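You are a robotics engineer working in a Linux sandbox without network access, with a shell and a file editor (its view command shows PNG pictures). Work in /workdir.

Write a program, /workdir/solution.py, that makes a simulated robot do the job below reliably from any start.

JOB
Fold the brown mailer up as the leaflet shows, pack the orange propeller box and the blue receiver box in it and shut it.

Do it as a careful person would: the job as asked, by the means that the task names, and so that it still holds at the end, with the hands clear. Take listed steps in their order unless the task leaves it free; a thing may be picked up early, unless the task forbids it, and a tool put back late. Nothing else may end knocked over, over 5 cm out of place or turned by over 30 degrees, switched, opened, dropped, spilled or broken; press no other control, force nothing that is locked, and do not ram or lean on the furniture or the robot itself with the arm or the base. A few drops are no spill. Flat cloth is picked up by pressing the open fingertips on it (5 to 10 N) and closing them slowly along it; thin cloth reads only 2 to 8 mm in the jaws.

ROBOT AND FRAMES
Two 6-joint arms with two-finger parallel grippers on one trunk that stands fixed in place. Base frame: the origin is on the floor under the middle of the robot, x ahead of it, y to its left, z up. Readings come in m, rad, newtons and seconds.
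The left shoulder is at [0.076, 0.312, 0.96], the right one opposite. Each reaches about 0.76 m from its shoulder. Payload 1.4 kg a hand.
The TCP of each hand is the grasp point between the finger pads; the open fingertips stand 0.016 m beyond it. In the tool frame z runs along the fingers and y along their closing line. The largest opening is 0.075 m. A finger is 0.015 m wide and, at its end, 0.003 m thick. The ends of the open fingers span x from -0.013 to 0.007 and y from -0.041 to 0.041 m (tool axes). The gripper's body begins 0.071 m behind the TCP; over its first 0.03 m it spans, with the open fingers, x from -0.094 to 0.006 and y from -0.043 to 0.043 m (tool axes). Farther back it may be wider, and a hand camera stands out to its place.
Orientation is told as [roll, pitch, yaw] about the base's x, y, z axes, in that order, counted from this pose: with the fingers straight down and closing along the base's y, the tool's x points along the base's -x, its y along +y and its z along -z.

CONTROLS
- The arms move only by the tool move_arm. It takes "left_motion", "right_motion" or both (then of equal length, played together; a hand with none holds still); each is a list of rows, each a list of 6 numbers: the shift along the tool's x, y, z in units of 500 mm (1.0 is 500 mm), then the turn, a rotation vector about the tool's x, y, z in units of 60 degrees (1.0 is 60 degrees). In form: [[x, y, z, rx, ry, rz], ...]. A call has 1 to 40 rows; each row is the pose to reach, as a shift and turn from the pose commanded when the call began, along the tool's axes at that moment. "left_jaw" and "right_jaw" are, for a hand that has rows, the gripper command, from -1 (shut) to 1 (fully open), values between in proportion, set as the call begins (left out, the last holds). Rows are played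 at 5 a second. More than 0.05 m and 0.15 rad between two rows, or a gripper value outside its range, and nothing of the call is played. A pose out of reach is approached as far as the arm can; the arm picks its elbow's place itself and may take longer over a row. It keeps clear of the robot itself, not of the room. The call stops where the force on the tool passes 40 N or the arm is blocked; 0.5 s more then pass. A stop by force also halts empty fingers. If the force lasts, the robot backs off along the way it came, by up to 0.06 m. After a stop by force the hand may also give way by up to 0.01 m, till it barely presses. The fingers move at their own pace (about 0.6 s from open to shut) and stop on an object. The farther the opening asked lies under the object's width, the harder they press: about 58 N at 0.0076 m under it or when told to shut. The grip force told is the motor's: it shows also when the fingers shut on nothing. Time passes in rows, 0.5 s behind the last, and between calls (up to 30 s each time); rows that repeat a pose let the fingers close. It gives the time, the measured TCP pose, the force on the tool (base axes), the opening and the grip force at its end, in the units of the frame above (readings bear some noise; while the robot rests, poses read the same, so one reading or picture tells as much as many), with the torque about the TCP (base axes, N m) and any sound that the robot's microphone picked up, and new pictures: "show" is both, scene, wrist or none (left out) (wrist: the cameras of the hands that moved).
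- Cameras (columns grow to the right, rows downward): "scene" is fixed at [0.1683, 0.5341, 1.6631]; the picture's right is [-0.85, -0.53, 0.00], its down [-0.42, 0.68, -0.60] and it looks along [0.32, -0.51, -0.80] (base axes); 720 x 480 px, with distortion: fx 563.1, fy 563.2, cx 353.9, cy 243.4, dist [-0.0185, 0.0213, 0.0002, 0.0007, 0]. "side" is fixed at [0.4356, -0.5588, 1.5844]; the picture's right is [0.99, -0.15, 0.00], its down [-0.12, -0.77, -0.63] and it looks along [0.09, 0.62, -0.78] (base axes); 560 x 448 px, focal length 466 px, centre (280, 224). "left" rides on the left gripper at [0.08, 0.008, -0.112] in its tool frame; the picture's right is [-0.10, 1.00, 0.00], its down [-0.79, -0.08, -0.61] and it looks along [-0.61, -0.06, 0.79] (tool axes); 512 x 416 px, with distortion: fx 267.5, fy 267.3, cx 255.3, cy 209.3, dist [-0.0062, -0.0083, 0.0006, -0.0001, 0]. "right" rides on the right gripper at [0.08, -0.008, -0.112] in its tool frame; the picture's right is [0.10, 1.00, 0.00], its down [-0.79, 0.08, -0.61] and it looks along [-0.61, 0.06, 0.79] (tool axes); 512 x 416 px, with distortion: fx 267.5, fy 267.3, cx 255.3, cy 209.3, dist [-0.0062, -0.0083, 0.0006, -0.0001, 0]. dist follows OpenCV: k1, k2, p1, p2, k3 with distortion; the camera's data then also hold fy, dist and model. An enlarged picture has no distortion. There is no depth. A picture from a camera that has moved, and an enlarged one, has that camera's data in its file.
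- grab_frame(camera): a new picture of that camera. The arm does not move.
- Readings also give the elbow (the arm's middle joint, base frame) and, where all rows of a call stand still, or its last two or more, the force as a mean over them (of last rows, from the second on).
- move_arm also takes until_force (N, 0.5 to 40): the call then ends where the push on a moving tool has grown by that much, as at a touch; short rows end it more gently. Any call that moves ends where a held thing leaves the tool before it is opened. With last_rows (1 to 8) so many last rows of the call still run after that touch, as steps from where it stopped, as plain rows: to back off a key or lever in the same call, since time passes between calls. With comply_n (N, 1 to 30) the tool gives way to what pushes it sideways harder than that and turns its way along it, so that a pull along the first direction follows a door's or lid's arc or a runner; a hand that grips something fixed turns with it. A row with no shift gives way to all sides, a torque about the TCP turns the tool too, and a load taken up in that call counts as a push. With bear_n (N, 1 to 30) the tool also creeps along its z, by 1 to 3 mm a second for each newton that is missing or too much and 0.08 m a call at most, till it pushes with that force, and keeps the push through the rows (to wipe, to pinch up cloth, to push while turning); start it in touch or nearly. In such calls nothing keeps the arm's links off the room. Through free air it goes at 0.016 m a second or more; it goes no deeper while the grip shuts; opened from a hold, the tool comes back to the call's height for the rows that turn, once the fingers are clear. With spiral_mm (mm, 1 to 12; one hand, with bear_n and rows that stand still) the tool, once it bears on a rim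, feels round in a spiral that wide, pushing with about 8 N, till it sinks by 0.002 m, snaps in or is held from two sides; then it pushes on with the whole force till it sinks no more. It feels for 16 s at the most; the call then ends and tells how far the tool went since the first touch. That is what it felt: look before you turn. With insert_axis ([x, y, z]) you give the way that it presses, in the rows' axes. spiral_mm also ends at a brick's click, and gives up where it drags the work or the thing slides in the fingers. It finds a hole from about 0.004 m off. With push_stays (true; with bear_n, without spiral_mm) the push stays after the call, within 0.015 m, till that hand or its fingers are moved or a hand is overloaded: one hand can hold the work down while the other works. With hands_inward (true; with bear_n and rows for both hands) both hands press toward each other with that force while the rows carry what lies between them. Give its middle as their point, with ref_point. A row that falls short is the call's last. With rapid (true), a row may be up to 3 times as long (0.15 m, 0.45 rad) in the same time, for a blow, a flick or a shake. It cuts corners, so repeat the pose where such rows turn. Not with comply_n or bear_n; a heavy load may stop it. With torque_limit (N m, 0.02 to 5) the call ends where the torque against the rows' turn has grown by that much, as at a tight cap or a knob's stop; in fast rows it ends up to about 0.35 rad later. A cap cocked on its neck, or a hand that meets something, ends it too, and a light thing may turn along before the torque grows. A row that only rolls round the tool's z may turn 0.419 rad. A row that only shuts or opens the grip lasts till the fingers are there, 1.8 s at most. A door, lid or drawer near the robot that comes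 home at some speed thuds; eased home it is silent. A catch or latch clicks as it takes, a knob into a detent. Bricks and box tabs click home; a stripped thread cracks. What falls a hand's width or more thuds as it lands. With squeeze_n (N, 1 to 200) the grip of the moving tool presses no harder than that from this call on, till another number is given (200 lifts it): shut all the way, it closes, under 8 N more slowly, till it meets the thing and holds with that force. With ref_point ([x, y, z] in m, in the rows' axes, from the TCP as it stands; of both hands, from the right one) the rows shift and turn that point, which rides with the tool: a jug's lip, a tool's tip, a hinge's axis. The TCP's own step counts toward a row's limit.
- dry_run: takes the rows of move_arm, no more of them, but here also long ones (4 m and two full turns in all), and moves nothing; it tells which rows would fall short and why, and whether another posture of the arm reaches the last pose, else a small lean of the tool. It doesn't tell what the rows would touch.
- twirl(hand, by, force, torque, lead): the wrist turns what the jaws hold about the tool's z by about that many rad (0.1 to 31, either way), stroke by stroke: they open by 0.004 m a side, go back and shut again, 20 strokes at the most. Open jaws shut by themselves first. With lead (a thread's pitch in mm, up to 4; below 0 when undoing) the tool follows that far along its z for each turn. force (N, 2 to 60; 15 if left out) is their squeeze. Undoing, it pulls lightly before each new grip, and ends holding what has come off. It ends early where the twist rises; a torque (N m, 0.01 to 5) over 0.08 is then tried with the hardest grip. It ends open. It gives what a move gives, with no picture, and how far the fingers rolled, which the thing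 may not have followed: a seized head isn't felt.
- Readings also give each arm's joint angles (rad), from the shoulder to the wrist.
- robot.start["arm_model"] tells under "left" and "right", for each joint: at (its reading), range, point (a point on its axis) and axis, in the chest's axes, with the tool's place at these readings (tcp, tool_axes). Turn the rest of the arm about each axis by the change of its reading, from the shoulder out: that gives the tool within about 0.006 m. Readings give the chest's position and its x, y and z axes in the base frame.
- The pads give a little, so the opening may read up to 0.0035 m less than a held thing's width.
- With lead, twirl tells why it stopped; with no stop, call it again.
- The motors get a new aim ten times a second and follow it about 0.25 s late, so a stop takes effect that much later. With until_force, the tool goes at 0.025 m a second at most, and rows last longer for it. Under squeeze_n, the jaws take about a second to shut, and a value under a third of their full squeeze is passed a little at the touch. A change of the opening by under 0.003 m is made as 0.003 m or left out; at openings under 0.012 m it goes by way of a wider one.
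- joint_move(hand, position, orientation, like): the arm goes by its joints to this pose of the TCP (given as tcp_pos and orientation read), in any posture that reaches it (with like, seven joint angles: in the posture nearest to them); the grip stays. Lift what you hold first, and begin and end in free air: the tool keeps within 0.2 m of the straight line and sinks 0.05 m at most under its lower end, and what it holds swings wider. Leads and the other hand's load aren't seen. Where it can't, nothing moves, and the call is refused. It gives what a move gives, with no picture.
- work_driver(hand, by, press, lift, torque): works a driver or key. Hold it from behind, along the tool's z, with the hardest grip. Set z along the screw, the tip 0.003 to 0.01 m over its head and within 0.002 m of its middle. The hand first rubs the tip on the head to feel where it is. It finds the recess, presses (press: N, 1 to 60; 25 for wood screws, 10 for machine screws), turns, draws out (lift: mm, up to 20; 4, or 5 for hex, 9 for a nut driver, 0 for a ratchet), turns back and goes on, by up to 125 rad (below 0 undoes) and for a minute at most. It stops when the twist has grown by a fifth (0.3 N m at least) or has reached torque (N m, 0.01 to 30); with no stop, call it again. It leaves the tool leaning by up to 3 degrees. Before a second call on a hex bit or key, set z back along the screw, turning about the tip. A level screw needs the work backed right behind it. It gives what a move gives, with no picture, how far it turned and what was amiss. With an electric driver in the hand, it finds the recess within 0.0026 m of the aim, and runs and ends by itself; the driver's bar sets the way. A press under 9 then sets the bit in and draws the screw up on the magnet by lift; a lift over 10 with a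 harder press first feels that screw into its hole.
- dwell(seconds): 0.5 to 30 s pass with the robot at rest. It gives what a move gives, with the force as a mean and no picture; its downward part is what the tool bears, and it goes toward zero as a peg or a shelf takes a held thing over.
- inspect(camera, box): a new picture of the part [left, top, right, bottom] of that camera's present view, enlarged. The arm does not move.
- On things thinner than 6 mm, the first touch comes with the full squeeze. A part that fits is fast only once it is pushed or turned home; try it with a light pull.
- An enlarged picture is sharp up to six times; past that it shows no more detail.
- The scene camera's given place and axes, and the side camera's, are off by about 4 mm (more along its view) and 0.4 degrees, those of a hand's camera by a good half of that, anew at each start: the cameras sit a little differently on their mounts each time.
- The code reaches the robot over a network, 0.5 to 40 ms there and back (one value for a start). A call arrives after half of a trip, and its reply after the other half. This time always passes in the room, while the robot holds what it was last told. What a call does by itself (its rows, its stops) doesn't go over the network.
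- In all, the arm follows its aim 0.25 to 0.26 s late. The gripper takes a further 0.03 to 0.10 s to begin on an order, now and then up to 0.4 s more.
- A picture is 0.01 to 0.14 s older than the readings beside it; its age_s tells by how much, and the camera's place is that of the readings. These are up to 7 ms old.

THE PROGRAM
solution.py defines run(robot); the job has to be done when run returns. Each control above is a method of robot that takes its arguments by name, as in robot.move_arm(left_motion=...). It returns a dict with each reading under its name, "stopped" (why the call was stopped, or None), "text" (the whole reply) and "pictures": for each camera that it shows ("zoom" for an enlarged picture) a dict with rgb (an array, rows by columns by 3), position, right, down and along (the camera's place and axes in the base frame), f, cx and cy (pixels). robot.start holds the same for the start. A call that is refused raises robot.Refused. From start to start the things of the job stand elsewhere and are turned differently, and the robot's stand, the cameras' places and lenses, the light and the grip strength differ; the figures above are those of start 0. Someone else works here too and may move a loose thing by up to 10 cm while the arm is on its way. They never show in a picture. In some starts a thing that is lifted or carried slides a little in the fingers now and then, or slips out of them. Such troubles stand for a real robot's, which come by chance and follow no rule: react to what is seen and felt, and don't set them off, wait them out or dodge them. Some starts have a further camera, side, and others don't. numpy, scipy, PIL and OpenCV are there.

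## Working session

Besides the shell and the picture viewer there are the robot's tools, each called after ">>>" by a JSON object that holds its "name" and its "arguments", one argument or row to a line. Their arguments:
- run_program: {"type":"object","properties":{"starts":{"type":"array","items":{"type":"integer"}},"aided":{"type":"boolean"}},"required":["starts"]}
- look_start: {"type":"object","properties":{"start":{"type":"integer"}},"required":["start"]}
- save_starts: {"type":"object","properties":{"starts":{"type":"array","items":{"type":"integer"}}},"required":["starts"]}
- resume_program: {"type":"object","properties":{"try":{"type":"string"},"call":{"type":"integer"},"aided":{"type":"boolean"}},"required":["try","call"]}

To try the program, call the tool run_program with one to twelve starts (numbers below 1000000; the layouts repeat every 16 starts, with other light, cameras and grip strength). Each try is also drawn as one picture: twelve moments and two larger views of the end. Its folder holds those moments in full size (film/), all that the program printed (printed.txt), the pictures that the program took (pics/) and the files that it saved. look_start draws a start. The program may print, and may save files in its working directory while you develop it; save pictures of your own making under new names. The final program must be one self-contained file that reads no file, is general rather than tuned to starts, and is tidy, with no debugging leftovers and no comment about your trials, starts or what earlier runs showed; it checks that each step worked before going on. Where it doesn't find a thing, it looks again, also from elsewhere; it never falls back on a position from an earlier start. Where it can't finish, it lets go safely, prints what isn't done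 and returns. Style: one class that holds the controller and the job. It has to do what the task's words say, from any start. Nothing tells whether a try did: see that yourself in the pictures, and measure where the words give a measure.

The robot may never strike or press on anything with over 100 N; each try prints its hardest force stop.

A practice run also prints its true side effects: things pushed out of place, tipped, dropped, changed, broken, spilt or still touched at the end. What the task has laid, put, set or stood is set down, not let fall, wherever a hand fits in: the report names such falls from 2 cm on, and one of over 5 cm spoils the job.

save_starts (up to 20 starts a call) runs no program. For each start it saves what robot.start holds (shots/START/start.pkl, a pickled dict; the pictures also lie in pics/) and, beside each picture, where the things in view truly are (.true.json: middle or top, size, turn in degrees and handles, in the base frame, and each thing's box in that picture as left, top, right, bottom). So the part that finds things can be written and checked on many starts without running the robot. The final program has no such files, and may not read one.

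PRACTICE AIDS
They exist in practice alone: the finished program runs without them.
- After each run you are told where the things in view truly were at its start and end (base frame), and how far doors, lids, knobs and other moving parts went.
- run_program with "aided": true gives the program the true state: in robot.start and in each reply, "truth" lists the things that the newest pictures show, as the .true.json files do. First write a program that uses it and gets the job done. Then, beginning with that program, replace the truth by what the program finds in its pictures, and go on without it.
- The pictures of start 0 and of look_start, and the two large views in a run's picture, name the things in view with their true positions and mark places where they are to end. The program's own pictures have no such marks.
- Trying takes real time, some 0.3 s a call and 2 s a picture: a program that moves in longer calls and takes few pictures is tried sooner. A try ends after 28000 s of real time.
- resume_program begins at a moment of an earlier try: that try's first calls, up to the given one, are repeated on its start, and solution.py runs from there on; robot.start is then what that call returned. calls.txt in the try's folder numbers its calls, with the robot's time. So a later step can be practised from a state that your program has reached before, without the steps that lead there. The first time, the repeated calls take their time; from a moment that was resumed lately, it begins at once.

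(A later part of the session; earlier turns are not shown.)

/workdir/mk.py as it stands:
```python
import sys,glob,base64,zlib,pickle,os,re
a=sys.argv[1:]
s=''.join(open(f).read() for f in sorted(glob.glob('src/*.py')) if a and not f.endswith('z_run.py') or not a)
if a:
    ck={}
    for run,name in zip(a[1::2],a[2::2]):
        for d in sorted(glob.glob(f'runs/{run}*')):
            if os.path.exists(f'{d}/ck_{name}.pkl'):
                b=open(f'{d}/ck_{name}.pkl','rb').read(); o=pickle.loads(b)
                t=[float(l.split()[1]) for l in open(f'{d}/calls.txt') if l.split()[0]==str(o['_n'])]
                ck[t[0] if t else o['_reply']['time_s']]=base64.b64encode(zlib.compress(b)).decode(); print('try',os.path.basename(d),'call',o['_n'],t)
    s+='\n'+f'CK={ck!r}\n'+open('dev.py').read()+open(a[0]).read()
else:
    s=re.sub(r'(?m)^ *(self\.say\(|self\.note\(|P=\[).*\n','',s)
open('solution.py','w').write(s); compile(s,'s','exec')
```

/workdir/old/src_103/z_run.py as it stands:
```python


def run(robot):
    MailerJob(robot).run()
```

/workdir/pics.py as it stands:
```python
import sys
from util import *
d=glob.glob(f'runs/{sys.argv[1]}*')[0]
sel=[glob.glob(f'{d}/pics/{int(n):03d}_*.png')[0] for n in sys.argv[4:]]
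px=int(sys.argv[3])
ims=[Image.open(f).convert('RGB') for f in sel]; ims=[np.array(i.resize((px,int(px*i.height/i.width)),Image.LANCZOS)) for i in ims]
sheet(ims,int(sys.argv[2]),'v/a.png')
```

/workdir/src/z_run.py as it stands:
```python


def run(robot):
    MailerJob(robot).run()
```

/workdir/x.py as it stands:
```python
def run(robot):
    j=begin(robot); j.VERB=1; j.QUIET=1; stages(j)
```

View /workdir/runs/104_start139/film.png

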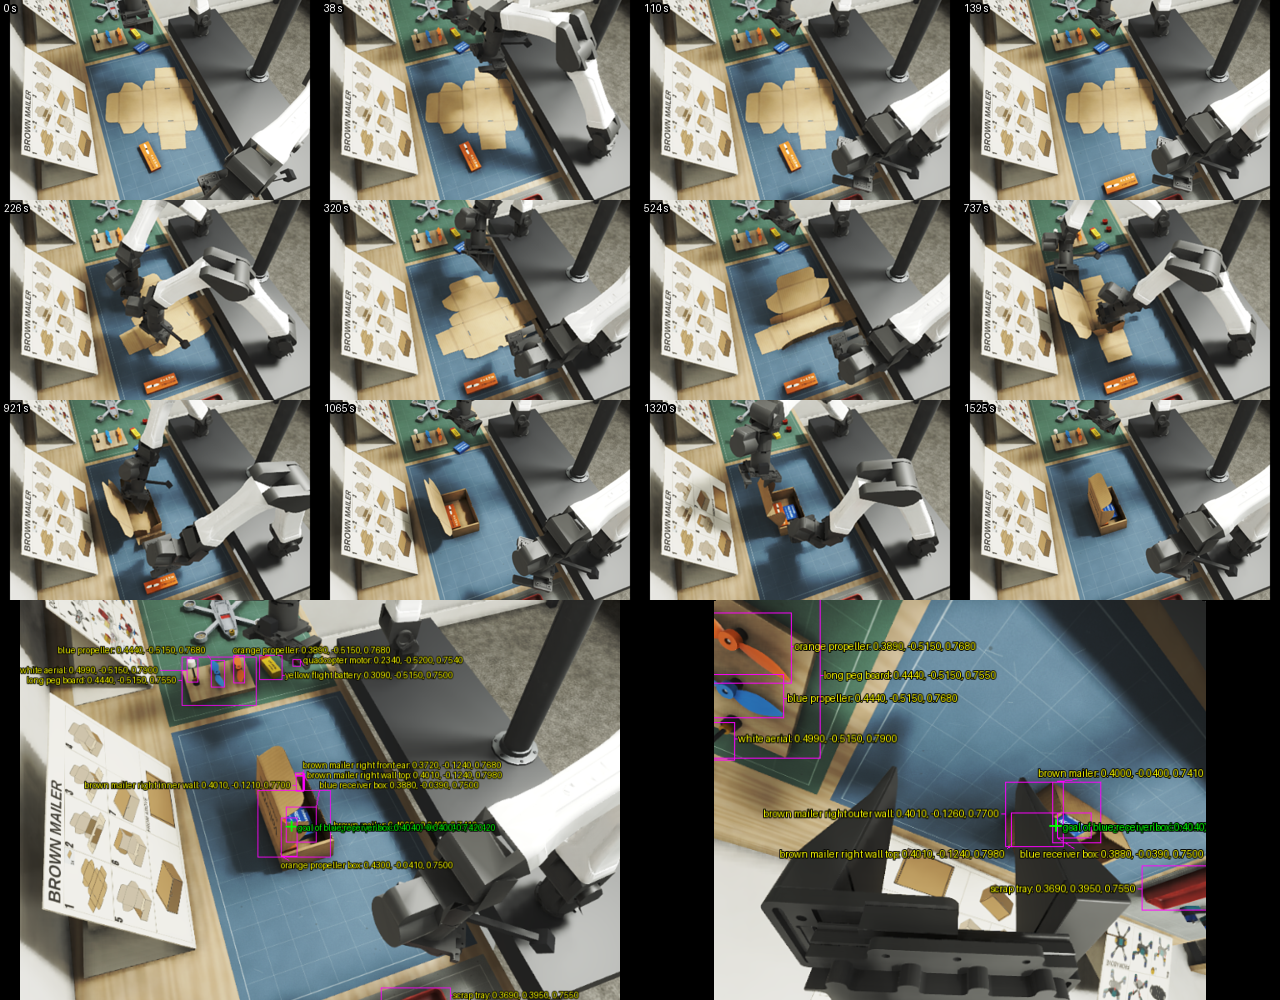

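```bash
cd /workdir && ls runs/104_start139/pics/*.png | sed 's/.*\///; s/.png//' | sort -n | tail -48 | tr '\n' ' '; tail -100 runs/104_start139/calls.txt | awk '{printf "%s:%s:%s ", $1,$2,substr($3,1,6)}'; cat src/d_vision.py
```

```text
759_zoom 761_left 762_right 763_zoom 764_zoom 784_right 785_zoom 786_zoom 789_left 790_zoom 791_left 793_zoom 794_left 795_zoom 801_left 802_right 803_zoom 804_zoom 806_left 807_right 808_zoom 809_zoom 825_right 826_zoom 827_zoom 830_left 831_zoom 832_left 833_zoom 834_left 835_zoom 842_left 843_right 844_zoom 845_zoom 847_left 848_right 849_zoom 850_zoom 870_right 871_zoom 872_zoom 875_left 876_zoom 877_left 878_zoom 879_left 880_zoom 732:1375.0:s 733:1375.1:s 734:1375.1:s 735:1382.4:s 736:1389.0:s 737:1389.0:s 738:1389.0:s 739:1390.5:s 740:1390.5:s 741:1394.0:s 742:1394.1:s 743:1398.2:s 744:1400.1:s 745:1401.5:s 746:1403.4:s 747:1407.9:s 748:1407.9:s 749:1408.0:s 750:1408.0:s 751:1408.1:s 752:1415.7:s 753:1415.8:s 754:1415.8:s 755:1415.8:s 756:1415.9:s 757:1419.0:s 758:1422.6:s 759:1423.3:s 760:1424.0:s 761:1424.8:s 762:1425.5:s 763:1426.3:s 764:1427.0:s 765:1427.7:s 766:1428.5:s 767:1429.2:s 768:1430.0:s 769:1430.7:s 770:1431.5:s 771:1432.2:s 772:1432.2:s 773:1432.3:s 774:1432.3:s 775:1439.5:s 776:1446.0:s 777:1446.1:s 778:1446.1:s 779:1447.5:s 780:1447.6:s 781:1450.9:s 782:1450.9:s 783:1455.1:s 784:1457.0:s 785:1458.4:s 786:1460.3:s 787:1464.8:s 788:1464.8:s 789:1464.9:s 790:1464.9:s 791:1465.0:s 792:1472.3:s 793:1472.3:s 794:1472.3:s 795:1472.4:s 796:1472.4:s 797:1475.4:s 798:1478.9:s 799:1479.7:s 800:1480.4:s 801:1481.2:s 802:1481.9:s 803:1482.6:s 804:1483.4:s 805:1484.1:s 806:1484.9:s 807:1485.6:s 808:1486.3:s 809:1487.1:s 810:1487.8:s 811:1488.6:s 812:1489.3:s 813:1490.0:s 814:1490.8:s 815:1491.5:s 816:1491.5:s 817:1491.6:s 818:1491.7:s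 819:1499.0:s 820:1505.5:s 821:1505.6:s 822:1505.6:s 823:1507.1:s 824:1507.1:s 825:1510.5:s 826:1510.6:s 827:1514.8:s 828:1516.8:s 829:1518.1:s 830:1520.0:s 831:1524.5:s 
    # ---------------------------------------------------------------- seeing

    def camera_pose(self, camera, given):
        if camera in SIDE:
            given = self.true_pose(camera, given @ inv(self.seat[camera])) @ self.seat[camera]
        return given @ twist(self.skew[camera])

    def mask_arms(self, camera, view):
        view.camera, view.pose, view.free = camera, self.camera_pose(camera, view.given), np.ones_like(view.light)
        for hand in SIDE:
            pose, width = self.tip(hand), self.opening(hand)
            if hand == camera:
                view.free[int(0.72 * len(view.free)):] = 0
                for side in (1, -1):
                    corners = project(view, apply(pose, (FINGER_HULL + [0, width / 2, 0]) * [1, side, 1]))
                    cv2.fillConvexPoly(view.free, cv2.convexHull(corners.astype(np.int32)), 0)
                continue
            balls = np.vstack([self.balls(hand, pose, width), self.upper_arm(hand, pose)])
            depths = (balls[:, :3] - view.pose[:3, 3]) @ view.pose[:3, 2]
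            for pixel, radius, depth in zip(project(view, balls[:, :3]), balls[:, 3] + 9, depths):
                if depth > radius:
                    cv2.circle(view.free, pixel.astype(int).tolist(), int(radius * view.focal[0] / depth), 0, -1)
        return view

    def outline(self):
        frames = panel_frames(self.fold).values()
        return [apply(self.mailer @ frame, BLANK.points[row[::2]]) for frame, row in zip(frames, BLANK.rows)]

    def in_sight(self, camera):
        """The share of the mailer that no arm hides from a fixed camera."""
        view = self.mask_arms(camera, self.fixed[camera])
        return sample(view.free, project(view, np.vstack(self.outline()))).mean()

    def see(self, camera, margin=None):
        """A new view. With a margin, that of a fixed camera is enlarged to the mailer and so much around it."""
        if margin and camera in self.fixed:
            view, points = self.fixed[camera], np.vstack(self.outline())
            pixels = np.vstack([project(view, points + margin * step) for step in np.vstack([np.eye(3), -np.eye(3)])])
            box = np.clip([pixels.min(0), pixels.max(0)], 0, view.free.shape[::-1]).astype(int)
            if np.ptp(box, axis=0).min() > 40:
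                reply = self.robot.inspect(camera=camera, box=box.ravel().tolist())
                return self.mask_arms(camera, make_view(reply['pictures']['zoom']))
        return self.mask_arms(camera, make_view(self.robot.grab_frame(camera=camera)['pictures'][camera]))

    def paint(self, views, thing, on_card=False):
        """Prepare the views for tracking a thing. The wood around the mat has the colour of the card, so it tells nothing."""
        for view in views:
            view.colour = view.match = colour_of(thing, view, on_card)
            if thing == 'mailer':
                behind = on_table(view, np.dstack(np.indices(view.free.shape)[::-1]))[..., :2]
                on_mat = ((behind > self.mat[0] + 8) & (behind < self.mat[1] - 8)).all(-1)
                view.match = np.where(on_mat, view.colour, np.minimum(view.colour, 0))
            else:
                size = int(8 * view.focal[0] / view.pose[2, 3]) | 1
                view.colour = view.match = cv2.morphologyEx(view.colour, cv2.MORPH_CLOSE, np.ones((size, size)))
        return views

    def vantages(self):
        """Bring the hands to one place after another from which the table can be seen."""
        for x, y, camera in ((300, 330, 150), (390, 190, 170), (330, 400, 180), (420, 260, 120)):
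            goals = {hand: hand_pose([x, y * side, 165], camera * side, 14) for hand, side in SIDE.items()}
            self.travel(goals, dict.fromkeys(SIDE, 75))
            yield

    def find_mat(self, views):
        """Find the rectangle of the mat's size that is bluest just within its edge and least so around it."""
        blue, cells = plan(views, lambda view: colour_of('mat', view)), MAT_SIZE[::-1] // 4
        inner, whole, outer = (cv2.boxFilter(blue, -1, (cells + grow).tolist(), normalize=False, borderType=cv2.BORDER_CONSTANT)
                               for grow in (-8, 0, 8))
        _, contrast, _, (column, row) = cv2.minMaxLoc((2 * whole - inner - outer) / (8 * cells.sum()))
        self.mat = PLAN[row, column] + np.outer([-0.5, 0.5], MAT_SIZE)
        return contrast > 0.5

    def find_blank(self):
        """Find the mat and the flat blank with the fixed cameras."""
        views = []
        for _ in self.vantages():
            views += [self.see(camera) for camera in self.fixed]
            if self.find_mat(views):
                self.mailer, score = search(plan(self.paint(views, 'mailer'), lambda view: view.match), BLANK.chart >= 0, 16, 4)
                if score > 0.5:
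                    self.seen_at = self.mailer
                    return
        raise RuntimeError('the flat mailer is not to be seen')

    def find_box(self, name, views):
        """Look for a box in each view, and try what each suggests against them all. Returns the share of its outline that
        was found."""
        def suggestion(view):
            image = plan([view], lambda view: view.match, height)
            image[((PLAN < self.mat[0] - 100) | (PLAN > self.mat[1] + 100)).any(-1)] = -1
            return search(image, sheet.chart == 0, 12, 10)

        def fit(guess):
            def shape(values):
                return guess @ shift(*values[:2], height - CARD) @ turn('z', values[2]), dict.fromkeys(sheet.parents, -90)

            result = track(views, sheet, shape, np.array([8, 8, 8.0]))
            result.pose = shift(z=CARD - height) @ shape(result.values)[0]
            return result

        sheet, height = BOX_SHEETS[name], BOXES[name][2]
        guesses = [guess for guess, score in map(suggestion, self.paint(views, name)) if score > 0.33]
        if not guesses:
            return 0
        best = max((fit(guess @ turn('z', swing)) for guess in guesses for swing in (0, 90)), key=lambda result: result.score)
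        self.box[name] = best.pose
        self.note('box', name, best.score, best.found)
        return best.found

    def locate(self, name):
        if not any(self.find_box(name, [self.see(camera) for camera in self.skew]) > 0.17 for _ in self.vantages()):
            raise RuntimeError(f'the {name} box is not to be seen')

    def expect(self, panel, angle, doubt, failed=None):
        """Note the angle that a step should have left a crease at, and the angle if it has failed."""
        self.fold[panel], self.doubt[panel] = angle, doubt
        if failed is not None:
            self.otherwise[panel] = failed

    def fit_mailer(self, views, pose, fold, stray, doubts):
        def shape(values):
            loose = {panel: fold[panel] + value for panel, value in zip(doubts, values[3:])}
            return pose @ shift(*values[:2]) @ turn('z', values[2]), {**fold, **loose}

        index = {panel: 3 + number for number, panel in enumerate(doubts)}
        pairs = [(index[BLANK.parents[panel]], index[panel]) for panel in index
                 if BLANK.parents[panel] in index and not panel.endswith(('ear', 'wing'))]
        fit = track(views, BLANK, shape, np.array([stray, stray, stray / 2.5, *doubts.values()]), pairs)
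        fit.pose, fit.fold = shape(fit.values)
        return fit

    def look(self, *hands, stray=8):
        """Measure the mailer's pose and its loose creases with the fixed cameras and those of these hands."""
        def best(poses, stray):
            fits = [self.fit_mailer(views, pose, fold, stray, self.doubt) for pose in poses for fold in folds]
            return max(fits, key=lambda fit: fit.score)

        def take_views(margin):
            return self.paint([self.see(camera, margin) for camera in (*hands, *self.fixed)
                               if camera in SIDE or self.in_sight(camera) > 0.2], 'mailer')

        twofold = max(abs(self.fold[panel] - self.otherwise[panel]) for panel in FLAT) > 6
        folds = [self.fold, self.otherwise] if twofold else [self.fold]
        views = take_views(3 * stray + 10)
        fit = best([self.mailer], stray)
        self.note('look', views, stray, fit)
        if fit.found < 0.38 or np.hypot(*fit.values[:2]) > 2.5 * stray:
            views = take_views(150)
            self.mailer = best([self.mailer, self.seen_at], 45).pose
            views = take_views(40)
            fit = best([self.mailer, fit.pose], 8)
            self.note('look', views, 45, fit)
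        if fit.found < 0.3:
            raise InterruptedError('the mailer is not to be seen')
        self.mailer = self.seen_at = fit.pose
        self.fold, self.otherwise, self.doubt = fit.fold, dict(fit.fold), dict.fromkeys(self.doubt, 4.0)
        return views

    def stand_by(self, *hands, out=60, height=30):
        """Bring the hands to their own sides of the mailer, where their cameras see it."""
        x, y = max(350, self.mailer[0, 3]), self.mailer[1, 3]
        goals = {hand: hand_pose([x, y + out * SIDE[hand], height], 180, 15, 38 * SIDE[hand]) @ shift(25, 0, -150)
                 for hand in hands}
        self.travel(goals, dict.fromkeys(hands, 75))

    def watch(self, *hands, stray=8, **place):
        self.stand_by(*hands, **place)
        return self.look(*hands, stray=stray)

    # ---------------------------------------------------------------- calibration

    def viewpoints(self, hand, count):
        """Poses from which a hand's camera sees the blank, with the joints spread as widely as they can be."""
        side, middle, obstacles = SIDE[hand], apply(self.mailer, [0, 48, 0]), self.obstacles([OTHER[hand]])
        poses = [hand_pose(middle + [x, y * side, 0], camera * side, lean, tilt) @ shift(25, 0, -back)
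                 for x, y, back in ((-70, 0, 150), (-10, 70, 130), (-10, -20, 170)) for camera in range(60, 241, 30)
                 for lean in (-12, 12, 38) for tilt in (-42, -20, 0, 20, 42)]
        poses = [pose for pose in poses if self.solve(hand, pose)[1] > 0.15 and self.gap(hand, pose, 75, obstacles) > 40]
        joints = np.array([self.solve(hand, pose)[0] for pose in poses]) * [2, 1.5, 1.5, 1, 1, 0.6]
        chosen = [joints[:, 5].argmin()]
        while len(chosen) < count:
            chosen.append(cdist(joints, joints[chosen]).min(1).argmax())
        return [poses[index] for index in sorted(chosen, key=lambda index: joints[index, 5])]

    def sight_blank(self, view):
        """The flat blank's pose before a camera, and the weights of that measurement; None if it is not clearly seen."""
        def shape(values):
            return self.mailer @ twist(values / scale), FLAT

        scale = np.repeat([1, 180 / np.pi], 3)
        fit = track(self.paint([view], 'mailer'), BLANK, shape, np.array([20, 20, 14, 2.5, 2.5, 4]))
        spread = (inv(fit.information) + np.diag(np.repeat([0.5, 0.15], 3) ** 2)) / np.outer(scale, scale)
        self.note('sight', view, fit.found, fit.values)
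        return (view, inv(view.pose) @ shape(fit.values)[0], inv(np.linalg.cholesky(spread))) if fit.found > 0.35 else None

    def adjust(self, sights, apexes):
        """Fit the errors of both arms and all cameras to the sights of the blank. Returns the share that agrees."""
        def take_on(values):
            values = values * doubt
            self.mailer = blank @ shift(*values[:2]) @ turn('z', values[2])
            self.error = dict(zip(SIDE, values[3:51].reshape(2, 24)))
            self.skew = dict(zip(self.skew, values[51:].reshape(-1, 6)))

        def misses(values):
            take_on(values)
            poses = [weights @ untwist(inv(self.camera_pose(view.camera, view.given) @ seen) @ self.mailer)
                     for view, seen, weights in sights]
            tips = [apply(inv(self.seat[hand] @ twist(self.skew[hand])), FINGER_APEX * [[1, -1, 1], [1, 1, 1]]) for hand in apexes]
            fingers = [tip[:, :2] / tip[:, 2:] - rays for tip, rays in zip(tips, apexes.values())]
            return np.r_[np.ravel(poses), np.ravel(fingers) / 0.002, values]

        arm = np.repeat([0.05, 0.01, 1.0, 0.005, 10, 0.02], [6, 6, 3, 3, 3, 3])
        cameras = [np.repeat([2.3, 0.0045] if camera in SIDE else [5, 0.008], 3) for camera in self.skew]
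        blank, doubt = self.mailer, np.concatenate([[15, 15, 3], arm, arm, *cameras])
        values = np.zeros(len(doubt))
        for loss in ('soft_l1', 'cauchy'):
            values = least_squares(misses, values, loss=loss, f_scale=2.5, max_nfev=8).x
        return np.mean(np.linalg.norm(misses(values)[:6 * len(sights)].reshape(-1, 6), axis=1) < 7)

    def calibrate(self):
        """Measure the arms and the cameras against the flat blank. Tells whether the measurements agree."""
        sights, apexes, clearest = [], {}, dict.fromkeys(self.fixed, 0.3)
        for hand in SIDE:
            self.park(OTHER[hand])
            views = []
            for pose in self.viewpoints(hand, 11):
                self.travel({hand: pose}, {hand: 75})
                views.append(self.see(hand))
                for camera in self.fixed:
                    if self.in_sight(camera) > clearest[camera] + 0.15:
                        clearest[camera] = self.in_sight(camera)
                        sights.append(self.sight_blank(self.see(camera, 45)))
            sights += map(self.sight_blank, views)
            view, backdrop = views[-1], np.percentile([np.exp(view.light) for view in views], 75, axis=0)
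            guesses = project(view, apply(self.tip(hand), FINGER_APEX * [[1, -1, 1], [1, 1, 1]]))
            apexes[hand] = (np.array([finger_apex(backdrop, guess) for guess in guesses]) - view.centre) / view.focal
        sights = [sight for sight in sights if sight]
        self.note('cal', sights, apexes)
        agreeing = self.adjust(sights, apexes)
        self.aim = {hand: self.true_pose(hand, self.command[hand]) for hand in SIDE}
        return agreeing > 0.8 and min(sum(view.camera == hand for view, *_ in sights) for hand in SIDE) >= 7
```

```bash
cd /workdir && ls runs/104_start139/pics/*.png | sed 's/.*\///; s/.png//' | sort -n | tail -84 | head -38 | tr '\n' ' '; python pics.py 104_start139 6 250 $(ls runs/104_start139/pics/*.png | sed 's/.*\///; s/_.*//' | sort -n | tail -76 | head -30)
```

```text
632_right 633_zoom 634_zoom 650_right 651_zoom 652_zoom 661_left 662_right 663_zoom 664_zoom 679_left 680_zoom 681_zoom 689_left 690_right 691_zoom 692_zoom 709_left 710_zoom 711_zoom 718_left 719_right 720_zoom 721_zoom 739_right 740_zoom 741_zoom 745_left 746_zoom 747_left 748_zoom 749_left 750_zoom 756_left 757_right 758_zoom 759_zoom 761_left 
```

View /workdir/v/a.png

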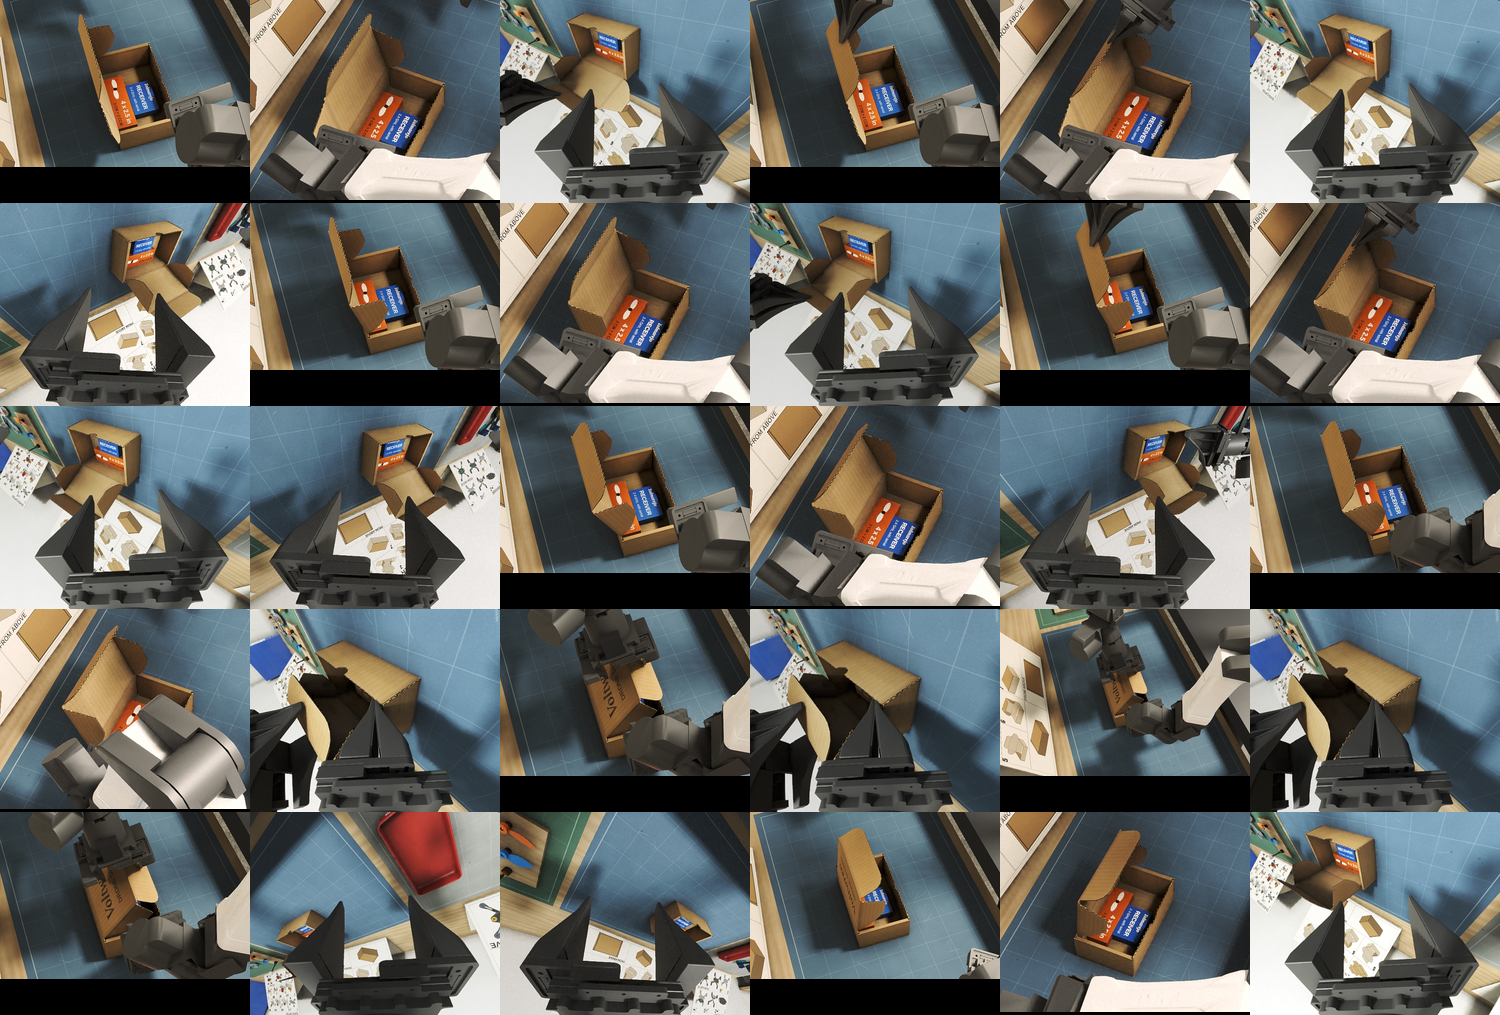

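```bash
cd /workdir && ls runs/104_start157/pics/*.png | sed 's/.*\///; s/.png//' | sort -n | tail -24 | tr '\n' ' '; tail -95 runs/104_start157/calls.txt | head -3;  python pics.py 104_start157 6 250 $(ls runs/104_start157/pics/*.png | sed 's/.*\///; s/_.*//' | sort -n | tail -24)
```

```text
691_right 692_zoom 714_right 715_zoom 718_left 719_zoom 726_left 727_zoom 729_left 730_zoom 732_left 733_zoom 742_left 743_right 744_zoom 751_left 752_right 753_zoom 759_left 760_right 761_zoom 768_left 769_right 770_zoom 624 1220.9 s move_arm
625 1221.6 s move_arm
626 1222.3 s move_arm
```

View /workdir/v/a.png

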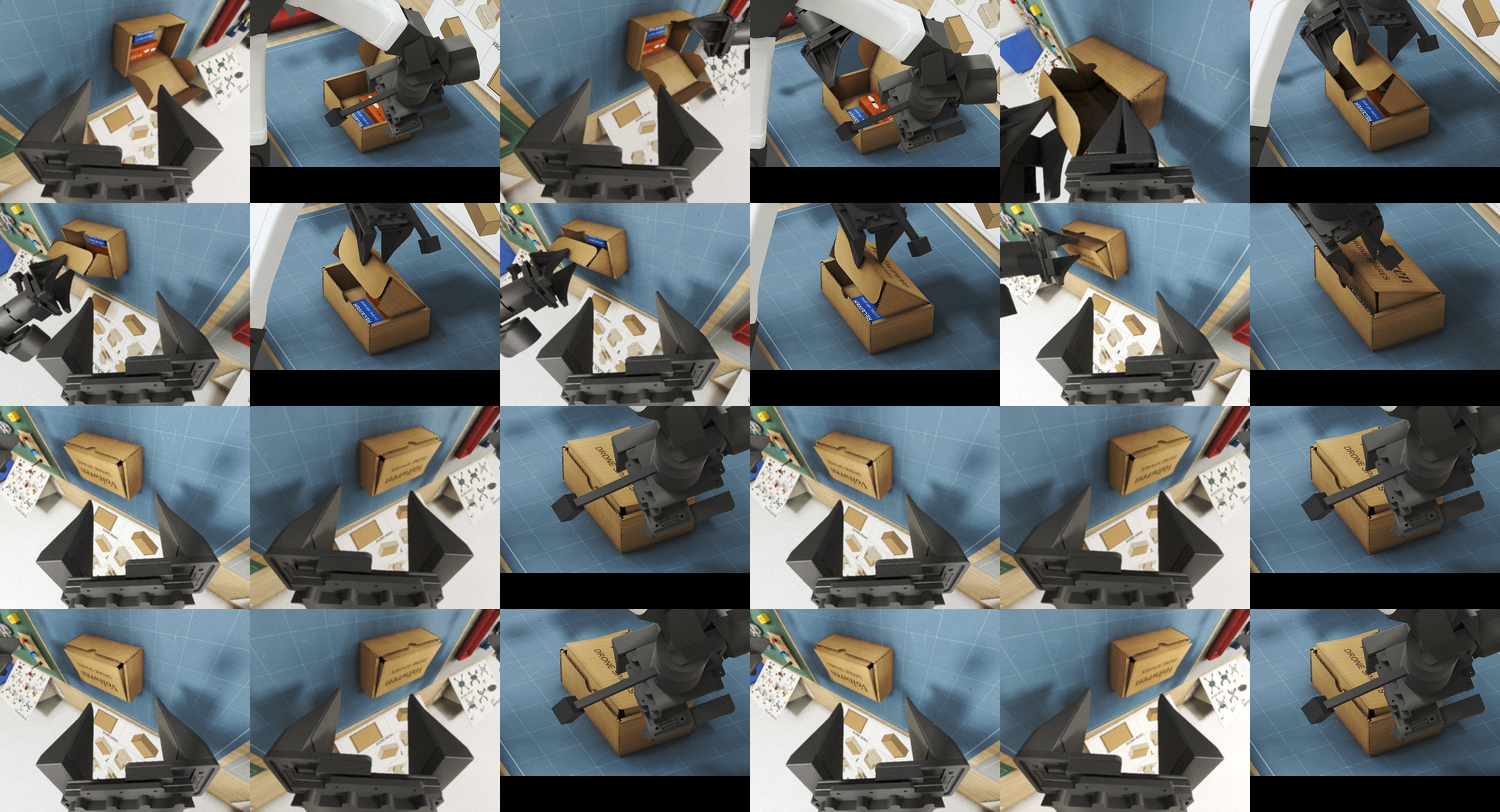

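```bash
cd /workdir && ls runs/104_start157/pics/*.png | sed 's/.*\///; s/.png//' | sort -n | tail -62 | head -38 | tr '\n' ' '; python pics.py 104_start157 6 250 $(ls runs/104_start157/pics/*.png | sed 's/.*\///; s/_.*//' | sort -n | tail -56 | head -24); grep -c . runs/104_start157/calls.txt; grep -v "move_arm$\|inspect$\|grab_frame$\|dwell$" runs/104_start157/calls.txt | head
```

```text
550_right 551_zoom 553_scene 554_right 555_left 556_side 559_left 572_left 573_right 574_zoom 576_left 577_right 578_zoom 581_scene 582_right 583_left 584_side 587_right 596_left 597_right 598_zoom 608_left 609_right 610_zoom 626_right 627_zoom 628_zoom 637_left 638_right 639_zoom 655_left 656_zoom 665_left 666_right 667_zoom 682_left 683_zoom 690_left 718
106 204.8 s joint_move
107 205.6 s joint_move
116 228.8 s joint_move
117 229.5 s joint_move
```

View /workdir/v/a.png

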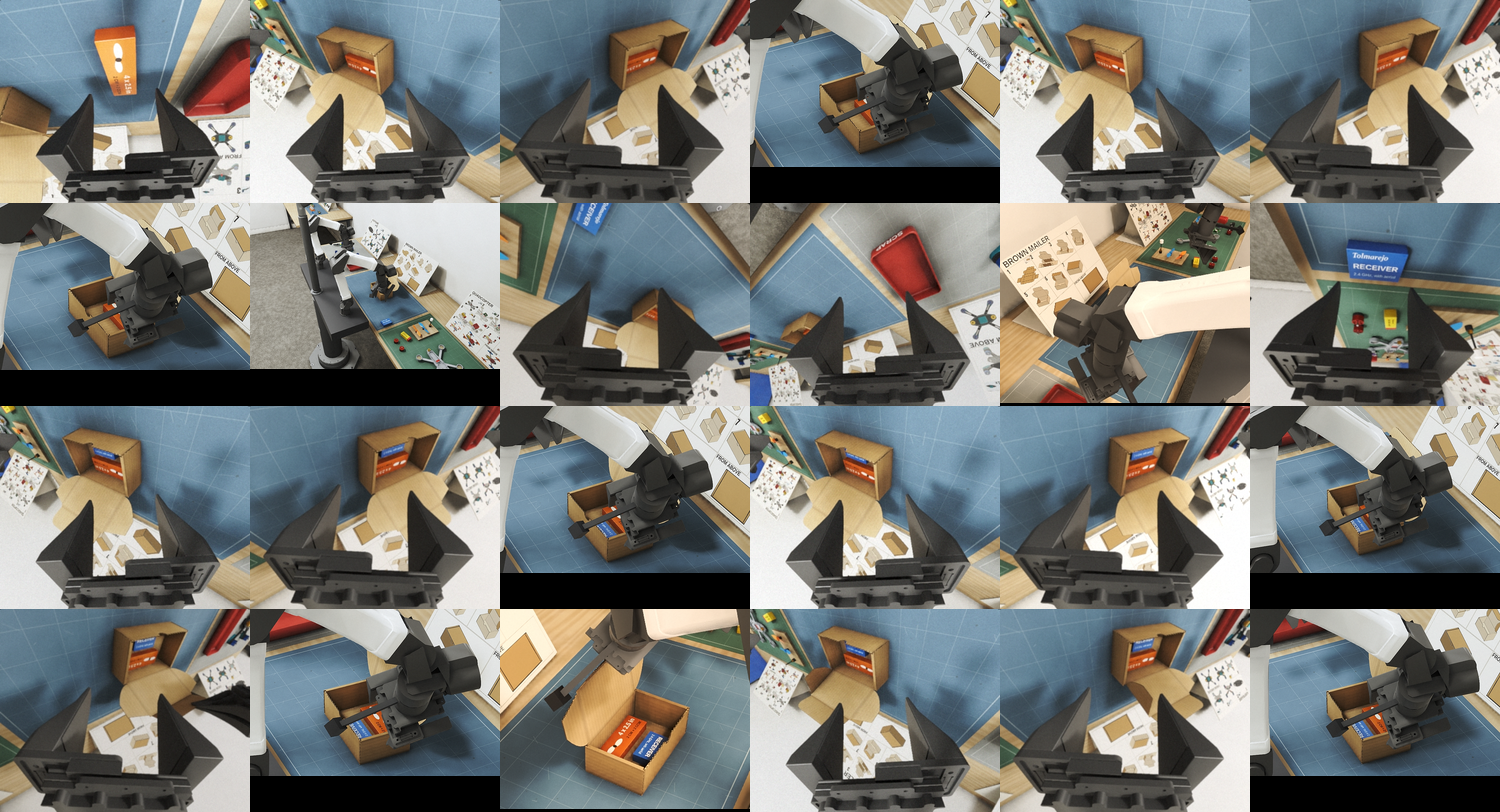

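```bash
cd /workdir && python mk.py x.py
```

```text
(no output)
```

>>> {"name": "run_program", "arguments": {
  "starts": [139,157,158,154],
  "aided": true
}}

```text
start 139: the program ran to its end; ended at 1386 s after 811 calls; force stops 1, the hardest at 45 N; side effects: scrap tray was pushed out of place; picture: runs/105_start139/film.png
truly, at the start (base frame, m): brown mailer middle [0.299, -0.056, 0.741], turned -106.0 degrees; orange propeller box middle [0.447, 0.141, 0.748], turned 97.0 degrees; brown mailer inside top [0.303, -0.057, 0.742], turned -106.0 degrees; blue receiver box middle [0.309, -0.406, 0.748], turned 24.0 degrees; scrap tray middle [0.369, 0.395, 0.755], turned -90.0 degrees; arm middle [0.306, 0.605, 0.763], turned -140.0 degrees; gold thumb nut middle [0.359, 0.596, 0.768], turned -90.0 degrees; brown mailer right back ear middle [0.346, -0.179, 0.741], turned to 0.0 degrees (shut 90.0, open 0.0); brown mailer right inner wall middle [0.252, -0.225, 0.741], turned to -0.0 degrees (shut 90.0, open 0.0); brown mailer right wall top middle [0.26, -0.196, 0.741], turned to -0.0 degrees (shut 90.0, open 0.0); brown mailer right outer wall middle [0.269, -0.166, 0.741], turned to -0.0 degrees (shut 90.0, open 0.0); arm middle [0.412, 0.605, 0.763], turned -40.0 degrees; brown mailer right lid wing middle [0.426, -0.194, 0.741], turned to 0.0 degrees (shut 90.0, open 0.0); top deck middle [0.359, 0.65, 0.766], turned -90.0 degrees; brown mailer right front ear middle [0.196, -0.137, 0.741], turned to -0.0 degrees (shut 90.0, open 0.0); carbon bottom plate middle [0.359, 0.65, 0.754], turned -90.0 degrees
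truly, at the end (base frame, m): brown mailer middle [0.397, -0.041, 0.741], turned -104.0 degrees; orange propeller box middle [0.421, -0.051, 0.75], turned -99.0 degrees; brown mailer inside top [0.401, -0.042, 0.742], turned -104.0 degrees; blue receiver box middle [0.38, -0.285, 0.748], turned 26.0 degrees; brown mailer right lid wing middle [0.44, -0.153, 0.846], turned to 0.2 degrees (shut 90.0, open 0.0); brown mailer right wall top middle [0.377, -0.122, 0.798], turned to 90.2 degrees (shut 90.0, open 0.0); brown mailer right front ear middle [0.349, -0.115, 0.768], turned to 89.4 degrees (shut 90.0, open 0.0); brown mailer right outer wall middle [0.377, -0.124, 0.77], turned to 89.5 degrees (shut 90.0, open 0.0); brown mailer left wall top middle [0.416, 0.041, 0.798], turned to 95.5 degrees (shut 90.0, open 0.0); brown mailer right inner wall middle [0.378, -0.119, 0.77], turned to 89.1 degrees (shut 90.0, open 0.0); brown mailer left front ear middle [0.388, 0.047, 0.768], turned to 89.4 degrees (shut 90.0, open 0.0); brown mailer right back ear middle [0.405, -0.129, 0.768], turned to 89.4 degrees (shut 90.0, open 0.0); brown mailer left outer wall middle [0.417, 0.043, 0.77], turned to 89.5 degrees (shut 90.0, open 0.0); brown mailer left inner wall middle [0.416, 0.038, 0.77], turned to 83.7 degrees (shut 90.0, open 0.0); brown mailer left lid wing middle [0.486, 0.039, 0.846], turned to -1.3 degrees (shut 90.0, open 0.0); brown mailer left back ear middle [0.444, 0.034, 0.768], turned to 89.4 degrees (shut 90.0, open 0.0)
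truly, parts that move: brown mailer right back ear turns from 90 (shut) to 0 (open) degrees: 0 at the start, -21.3 to 145.9 on the way, 89.4 at the end; brown mailer right inner wall turns from 90 (shut) to 0 (open) degrees: -0 at the start, -0.2 to 102.2 on the way, 89.1 at the end; brown mailer right wall top turns from 90 (shut) to 0 (open) degrees: -0 at the start, -0 to 103.5 on the way, 90.2 at the end; brown mailer right outer wall turns from 90 (shut) to 0 (open) degrees: -0 at the start, -0.3 to 92 on the way, 89.5 at the end; brown mailer right lid wing turns from 90 (shut) to 0 (open) degrees: 0 at the start, 0 to 0.4 on the way, 0.2 at the end; brown mailer right front ear turns from 90 (shut) to 0 (open) degrees: -0 at the start, -23.5 to 147.8 on the way, 89.4 at the end; brown mailer left inner wall turns from 90 (shut) to 0 (open) degrees: -0 at the start, -0.2 to 104.2 on the way, 83.7 at the end; brown mailer left wall top turns from 90 (shut) to 0 (open) degrees: -0 at the start, -0.5 to 96 on the way, 95.5 at the end
UNFINISHED pack the blue box is not packed

start 157: the program ran to its end; ended at 1414 s after 826 calls; force stops 0; side effects: none; picture: runs/105_start157/film.png
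truly, at the start (base frame, m): brown mailer middle [0.464, -0.135, 0.741], turned -177.0 degrees; orange propeller box middle [0.356, 0.14, 0.748], turned -14.0 degrees; brown mailer inside top [0.464, -0.139, 0.742], turned -177.0 degrees; blue receiver box middle [0.31, -0.366, 0.748], turned 97.0 degrees; brown mailer right back ear middle [0.362, -0.217, 0.741], turned to 0.0 degrees (shut 90.0, open 0.0); brown mailer right lid wing middle [0.373, -0.298, 0.741], turned to 0.0 degrees (shut 90.0, open 0.0); brown mailer right wall top middle [0.319, -0.142, 0.741], turned to -0.0 degrees (shut 90.0, open 0.0); brown mailer right inner wall middle [0.289, -0.143, 0.741], turned to -0.0 degrees (shut 90.0, open 0.0); brown mailer right outer wall middle [0.349, -0.14, 0.741], turned to -0.0 degrees (shut 90.0, open 0.0); brown mailer right front ear middle [0.355, -0.062, 0.741], turned to -0.0 degrees (shut 90.0, open 0.0); brown mailer back wall middle [0.468, -0.214, 0.741], turned to -0.0 degrees (shut 90.0, open 0.0); brown mailer lid middle [0.471, -0.292, 0.741], turned to -0.0 degrees (shut 90.0, open 0.0); brown mailer front wall middle [0.46, -0.056, 0.741], turned to 0.0 degrees (shut 90.0, open 0.0); brown mailer tuck flap middle [0.475, -0.368, 0.741], turned to -0.0 degrees (shut 90.0, open 0.0); brown mailer left back ear middle [0.573, -0.207, 0.741], turned to 0.0 degrees (shut 90.0, open 0.0); brown mailer left lid wing middle [0.57, -0.289, 0.741], turned to 0.0 degrees (shut 90.0, open 0.0)
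truly, at the end (base frame, m): brown mailer middle [0.425, -0.074, 0.741], turned -92.0 degrees; scrap tray middle [0.419, 0.345, 0.755], turned -90.0 degrees; brown mailer right wall top middle [0.422, -0.158, 0.798], turned to 89.9 degrees (shut 90.0, open 0.0); brown mailer right front ear middle [0.393, -0.156, 0.768], turned to 89.4 degrees (shut 90.0, open 0.0); brown mailer right outer wall middle [0.422, -0.16, 0.77], turned to 89.5 degrees (shut 90.0, open 0.0); brown mailer right lid wing middle [0.422, -0.152, 0.775], turned to 89.0 degrees (shut 90.0, open 0.0); brown mailer right inner wall middle [0.422, -0.155, 0.77], turned to 89.3 degrees (shut 90.0, open 0.0); quadcopter motor middle [0.284, -0.57, 0.754], turned 30.0 degrees; gold thumb nut middle [0.409, 0.546, 0.768], turned -90.0 degrees; yellow flight battery middle [0.359, -0.565, 0.75], turned -78.0 degrees; orange propeller middle [0.439, -0.565, 0.768], turned -95.0 degrees; brown mailer front wall middle [0.374, -0.072, 0.769], turned to 89.4 degrees (shut 90.0, open 0.0); brown mailer tuck flap middle [0.376, -0.072, 0.768], turned to 88.1 degrees (shut 90.0, open 0.0); brown mailer lid middle [0.425, -0.074, 0.796], turned to 91.5 degrees (shut 90.0, open 0.0); arm middle [0.462, 0.555, 0.763], turned -40.0 degrees; top deck middle [0.409, 0.6, 0.766], turned -90.0 degrees
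truly, parts that move: brown mailer right back ear turns from 90 (shut) to 0 (open) degrees: 0 at the start, -22.6 to 136.8 on the way, 89.4 at the end; brown mailer right lid wing turns from 90 (shut) to 0 (open) degrees: 0 at the start, 0 to 146.5 on the way, 89 at the end; brown mailer right wall top turns from 90 (shut) to 0 (open) degrees: -0 at the start, -0 to 103.6 on the way, 89.9 at the end; brown mailer right inner wall turns from 90 (shut) to 0 (open) degrees: -0 at the start, -0.2 to 105.9 on the way, 89.3 at the end; brown mailer right outer wall turns from 90 (shut) to 0 (open) degrees: -0 at the start, -0.2 to 91.4 on the way, 89.5 at the end; brown mailer right front ear turns from 90 (shut) to 0 (open) degrees: -0 at the start, -18.8 to 149.4 on the way, 89.4 at the end; brown mailer back wall turns from 90 (shut) to 0 (open) degrees: -0 at the start, -0.6 to 150.2 on the way, 90.9 at the end; brown mailer lid turns from 90 (shut) to 0 (open) degrees: -0 at the start, -60.6 to 91.5 on the way, 91.5 at the end
OK

start 158: the program ran to its end; ended at 1538 s after 906 calls; force stops 0; side effects: none; picture: runs/105_start158/film.png
truly, at the start (base frame, m): brown mailer middle [0.47, -0.167, 0.741], turned -105.0 degrees; orange propeller box middle [0.652, 0.103, 0.748], turned 27.0 degrees; brown mailer inside top [0.474, -0.168, 0.742], turned -105.0 degrees; blue receiver box middle [0.472, -0.34, 0.75], turned 26.0 degrees; arm middle [0.456, 0.555, 0.763], turned -140.0 degrees; gold thumb nut middle [0.509, 0.546, 0.768], turned -90.0 degrees; scrap tray middle [0.519, 0.345, 0.755], turned -90.0 degrees; top deck middle [0.509, 0.6, 0.766], turned -90.0 degrees; carbon bottom plate middle [0.509, 0.6, 0.754], turned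 -90.0 degrees; arm middle [0.562, 0.555, 0.763], turned -40.0 degrees; arm middle [0.456, 0.645, 0.763], turned 140.0 degrees; gold thumb nut middle [0.509, 0.654, 0.768], turned -90.0 degrees; quadcopter motor middle [0.384, -0.57, 0.754], turned 30.0 degrees; quadcopter motor middle [0.384, -0.635, 0.754], turned -50.0 degrees; arm middle [0.562, 0.645, 0.763], turned 40.0 degrees; yellow flight battery middle [0.459, -0.565, 0.75], turned -78.0 degrees
truly, at the end (base frame, m): brown mailer middle [0.416, -0.07, 0.741], turned -94.0 degrees; orange propeller box middle [0.446, -0.072, 0.75], turned -94.0 degrees; brown mailer inside top [0.42, -0.07, 0.742], turned -94.0 degrees; blue receiver box middle [0.404, -0.067, 0.75], turned 86.0 degrees; brown mailer right wall top middle [0.409, -0.154, 0.798], turned to 88.3 degrees (shut 90.0, open 0.0); brown mailer right outer wall middle [0.409, -0.156, 0.77], turned to 89.5 degrees (shut 90.0, open 0.0); brown mailer right inner wall middle [0.41, -0.151, 0.77], turned to 90.9 degrees (shut 90.0, open 0.0); brown mailer right lid wing middle [0.41, -0.147, 0.775], turned to 92.0 degrees (shut 90.0, open 0.0); scrap tray middle [0.519, 0.345, 0.755], turned -90.0 degrees; arm middle [0.456, 0.555, 0.763], turned -140.0 degrees; quadcopter motor middle [0.384, -0.57, 0.754], turned 30.0 degrees; brown mailer lid middle [0.416, -0.07, 0.796], turned to 91.4 degrees (shut 90.0, open 0.0); brown mailer front wall middle [0.365, -0.066, 0.769], turned to 89.4 degrees (shut 90.0, open 0.0); brown mailer tuck flap middle [0.367, -0.066, 0.768], turned to 88.2 degrees (shut 90.0, open 0.0); yellow flight battery middle [0.459, -0.565, 0.75], turned -78.0 degrees; gold thumb nut middle [0.509, 0.546, 0.768], turned -90.0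 degrees
truly, parts that move: brown mailer right front ear turns from 90 (shut) to 0 (open) degrees: -0 at the start, -11.6 to 149.9 on the way, 89.4 at the end; brown mailer right inner wall turns from 90 (shut) to 0 (open) degrees: -0 at the start, -0.5 to 105.2 on the way, 90.9 at the end; brown mailer right wall top turns from 90 (shut) to 0 (open) degrees: 0 at the start, -0.4 to 103.8 on the way, 88.3 at the end; brown mailer right outer wall turns from 90 (shut) to 0 (open) degrees: -0 at the start, -0.3 to 92.7 on the way, 89.5 at the end; brown mailer front wall turns from 90 (shut) to 0 (open) degrees: -0 at the start, -0 to 143.6 on the way, 89.4 at the end; brown mailer right back ear turns from 90 (shut) to 0 (open) degrees: 0.5 at the start, -22.3 to 146.8 on the way, 89.4 at the end; brown mailer back wall turns from 90 (shut) to 0 (open) degrees: 0 at the start, -0.5 to 150.1 on the way, 91 at the end; brown mailer left inner wall turns from 90 (shut) to 0 (open) degrees: 0 at the start, -0.7 to 110.7 on the way, 92.2 at the end
OK

start 154: the program ran to its end; ended at 1368 s after 807 calls; force stops 0; side effects: none; picture: runs/105_start154/film.png
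truly, at the start (base frame, m): brown mailer middle [0.472, -0.019, 0.741], turned -93.0 degrees; orange propeller box middle [0.538, 0.252, 0.748], turned 76.0 degrees; brown mailer inside top [0.476, -0.019, 0.742], turned -93.0 degrees; blue receiver box middle [0.565, -0.236, 0.748], turned -60.0 degrees; quadcopter motor middle [0.384, -0.485, 0.754], turned -50.0 degrees; quadcopter motor middle [0.384, -0.42, 0.754], turned 30.0 degrees; yellow flight battery middle [0.459, -0.415, 0.75], turned -78.0 degrees; orange propeller middle [0.539, -0.415, 0.768], turned -95.0 degrees; quadcopter frame middle [0.519, -0.656, 0.76], turned -90.0 degrees; blue propeller middle [0.594, -0.415, 0.768], turned -92.0 degrees; long peg board middle [0.594, -0.415, 0.755], turned -90.0 degrees; scrap tray middle [0.519, 0.495, 0.755], turned -90.0 degrees; arm middle [0.456, 0.705, 0.763], turned -140.0 degrees; white aerial middle [0.649, -0.415, 0.79], turned -90.0 degrees; green motor board middle [0.459, -0.84, 0.745], turned -15.0 degrees; gold thumb nut middle [0.509, 0.696, 0.768], turned -90.0 degrees
truly, at the end (base frame, m): brown mailer middle [0.396, -0.024, 0.741], turned -94.0 degrees; orange propeller box middle [0.426, -0.022, 0.75], turned -93.0 degrees; brown mailer inside top [0.4, -0.024, 0.742], turned -94.0 degrees; blue receiver box middle [0.384, -0.022, 0.75], turned 86.0 degrees; quadcopter motor middle [0.384, -0.42, 0.754], turned 30.0 degrees; quadcopter motor middle [0.384, -0.485, 0.754], turned -50.0 degrees; yellow flight battery middle [0.459, -0.415, 0.75], turned -78.0 degrees; brown mailer right wall top middle [0.39, -0.108, 0.798], turned to 88.3 degrees (shut 90.0, open 0.0); brown mailer right outer wall middle [0.39, -0.11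, 0.77], turned to 89.5 degrees (shut 90.0, open 0.0); brown mailer right inner wall middle [0.391, -0.105, 0.77], turned to 90.9 degrees (shut 90.0, open 0.0); brown mailer right lid wing middle [0.391, -0.1, 0.775], turned to 92.1 degrees (shut 90.0, open 0.0); orange propeller middle [0.539, -0.415, 0.768], turned -95.0 degrees; brown mailer left wall top middle [0.401, 0.06, 0.798], turned to 91.6 degrees (shut 90.0, open 0.0); brown mailer left front ear middle [0.372, 0.061, 0.768], turned to 89.4 degrees (shut 90.0, open 0.0); scrap tray middle [0.519, 0.495, 0.755], turned -90.0 degrees; brown mailer left outer wall middle [0.401, 0.062, 0.77], turned to 89.5 degrees (shut 90.0, open 0.0)
truly, parts that move: brown mailer right inner wall turns from 90 (shut) to 0 (open) degrees: -0 at the start, -0.1 to 107.5 on the way, 90.9 at the end; brown mailer right front ear turns from 90 (shut) to 0 (open) degrees: -0 at the start, -11.9 to 147.2 on the way, 89.4 at the end; brown mailer right wall top turns from 90 (shut) to 0 (open) degrees: -0 at the start, -1.9 to 103.6 on the way, 88.3 at the end; brown mailer left inner wall turns from 90 (shut) to 0 (open) degrees: -0 at the start, -0 to 108 on the way, 87.7 at the end; brown mailer right outer wall turns from 90 (shut) to 0 (open) degrees: -0 at the start, -0.2 to 92.8 on the way, 89.5 at the end; brown mailer left front ear turns from 90 (shut) to 0 (open) degrees: -0 at the start, -11.9 to 146 on the way, 89.4 at the end; brown mailer left wall top turns from 90 (shut) to 0 (open) degrees: -0 at the start, -2.4 to 94.2 on the way, 91.6 at the end; brown mailer left outer wall turns from 90 (shut) to 0 (open) degrees: -0 at the start, -0.2 to 92.1 on the way, 89.5 at the end
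OK
```

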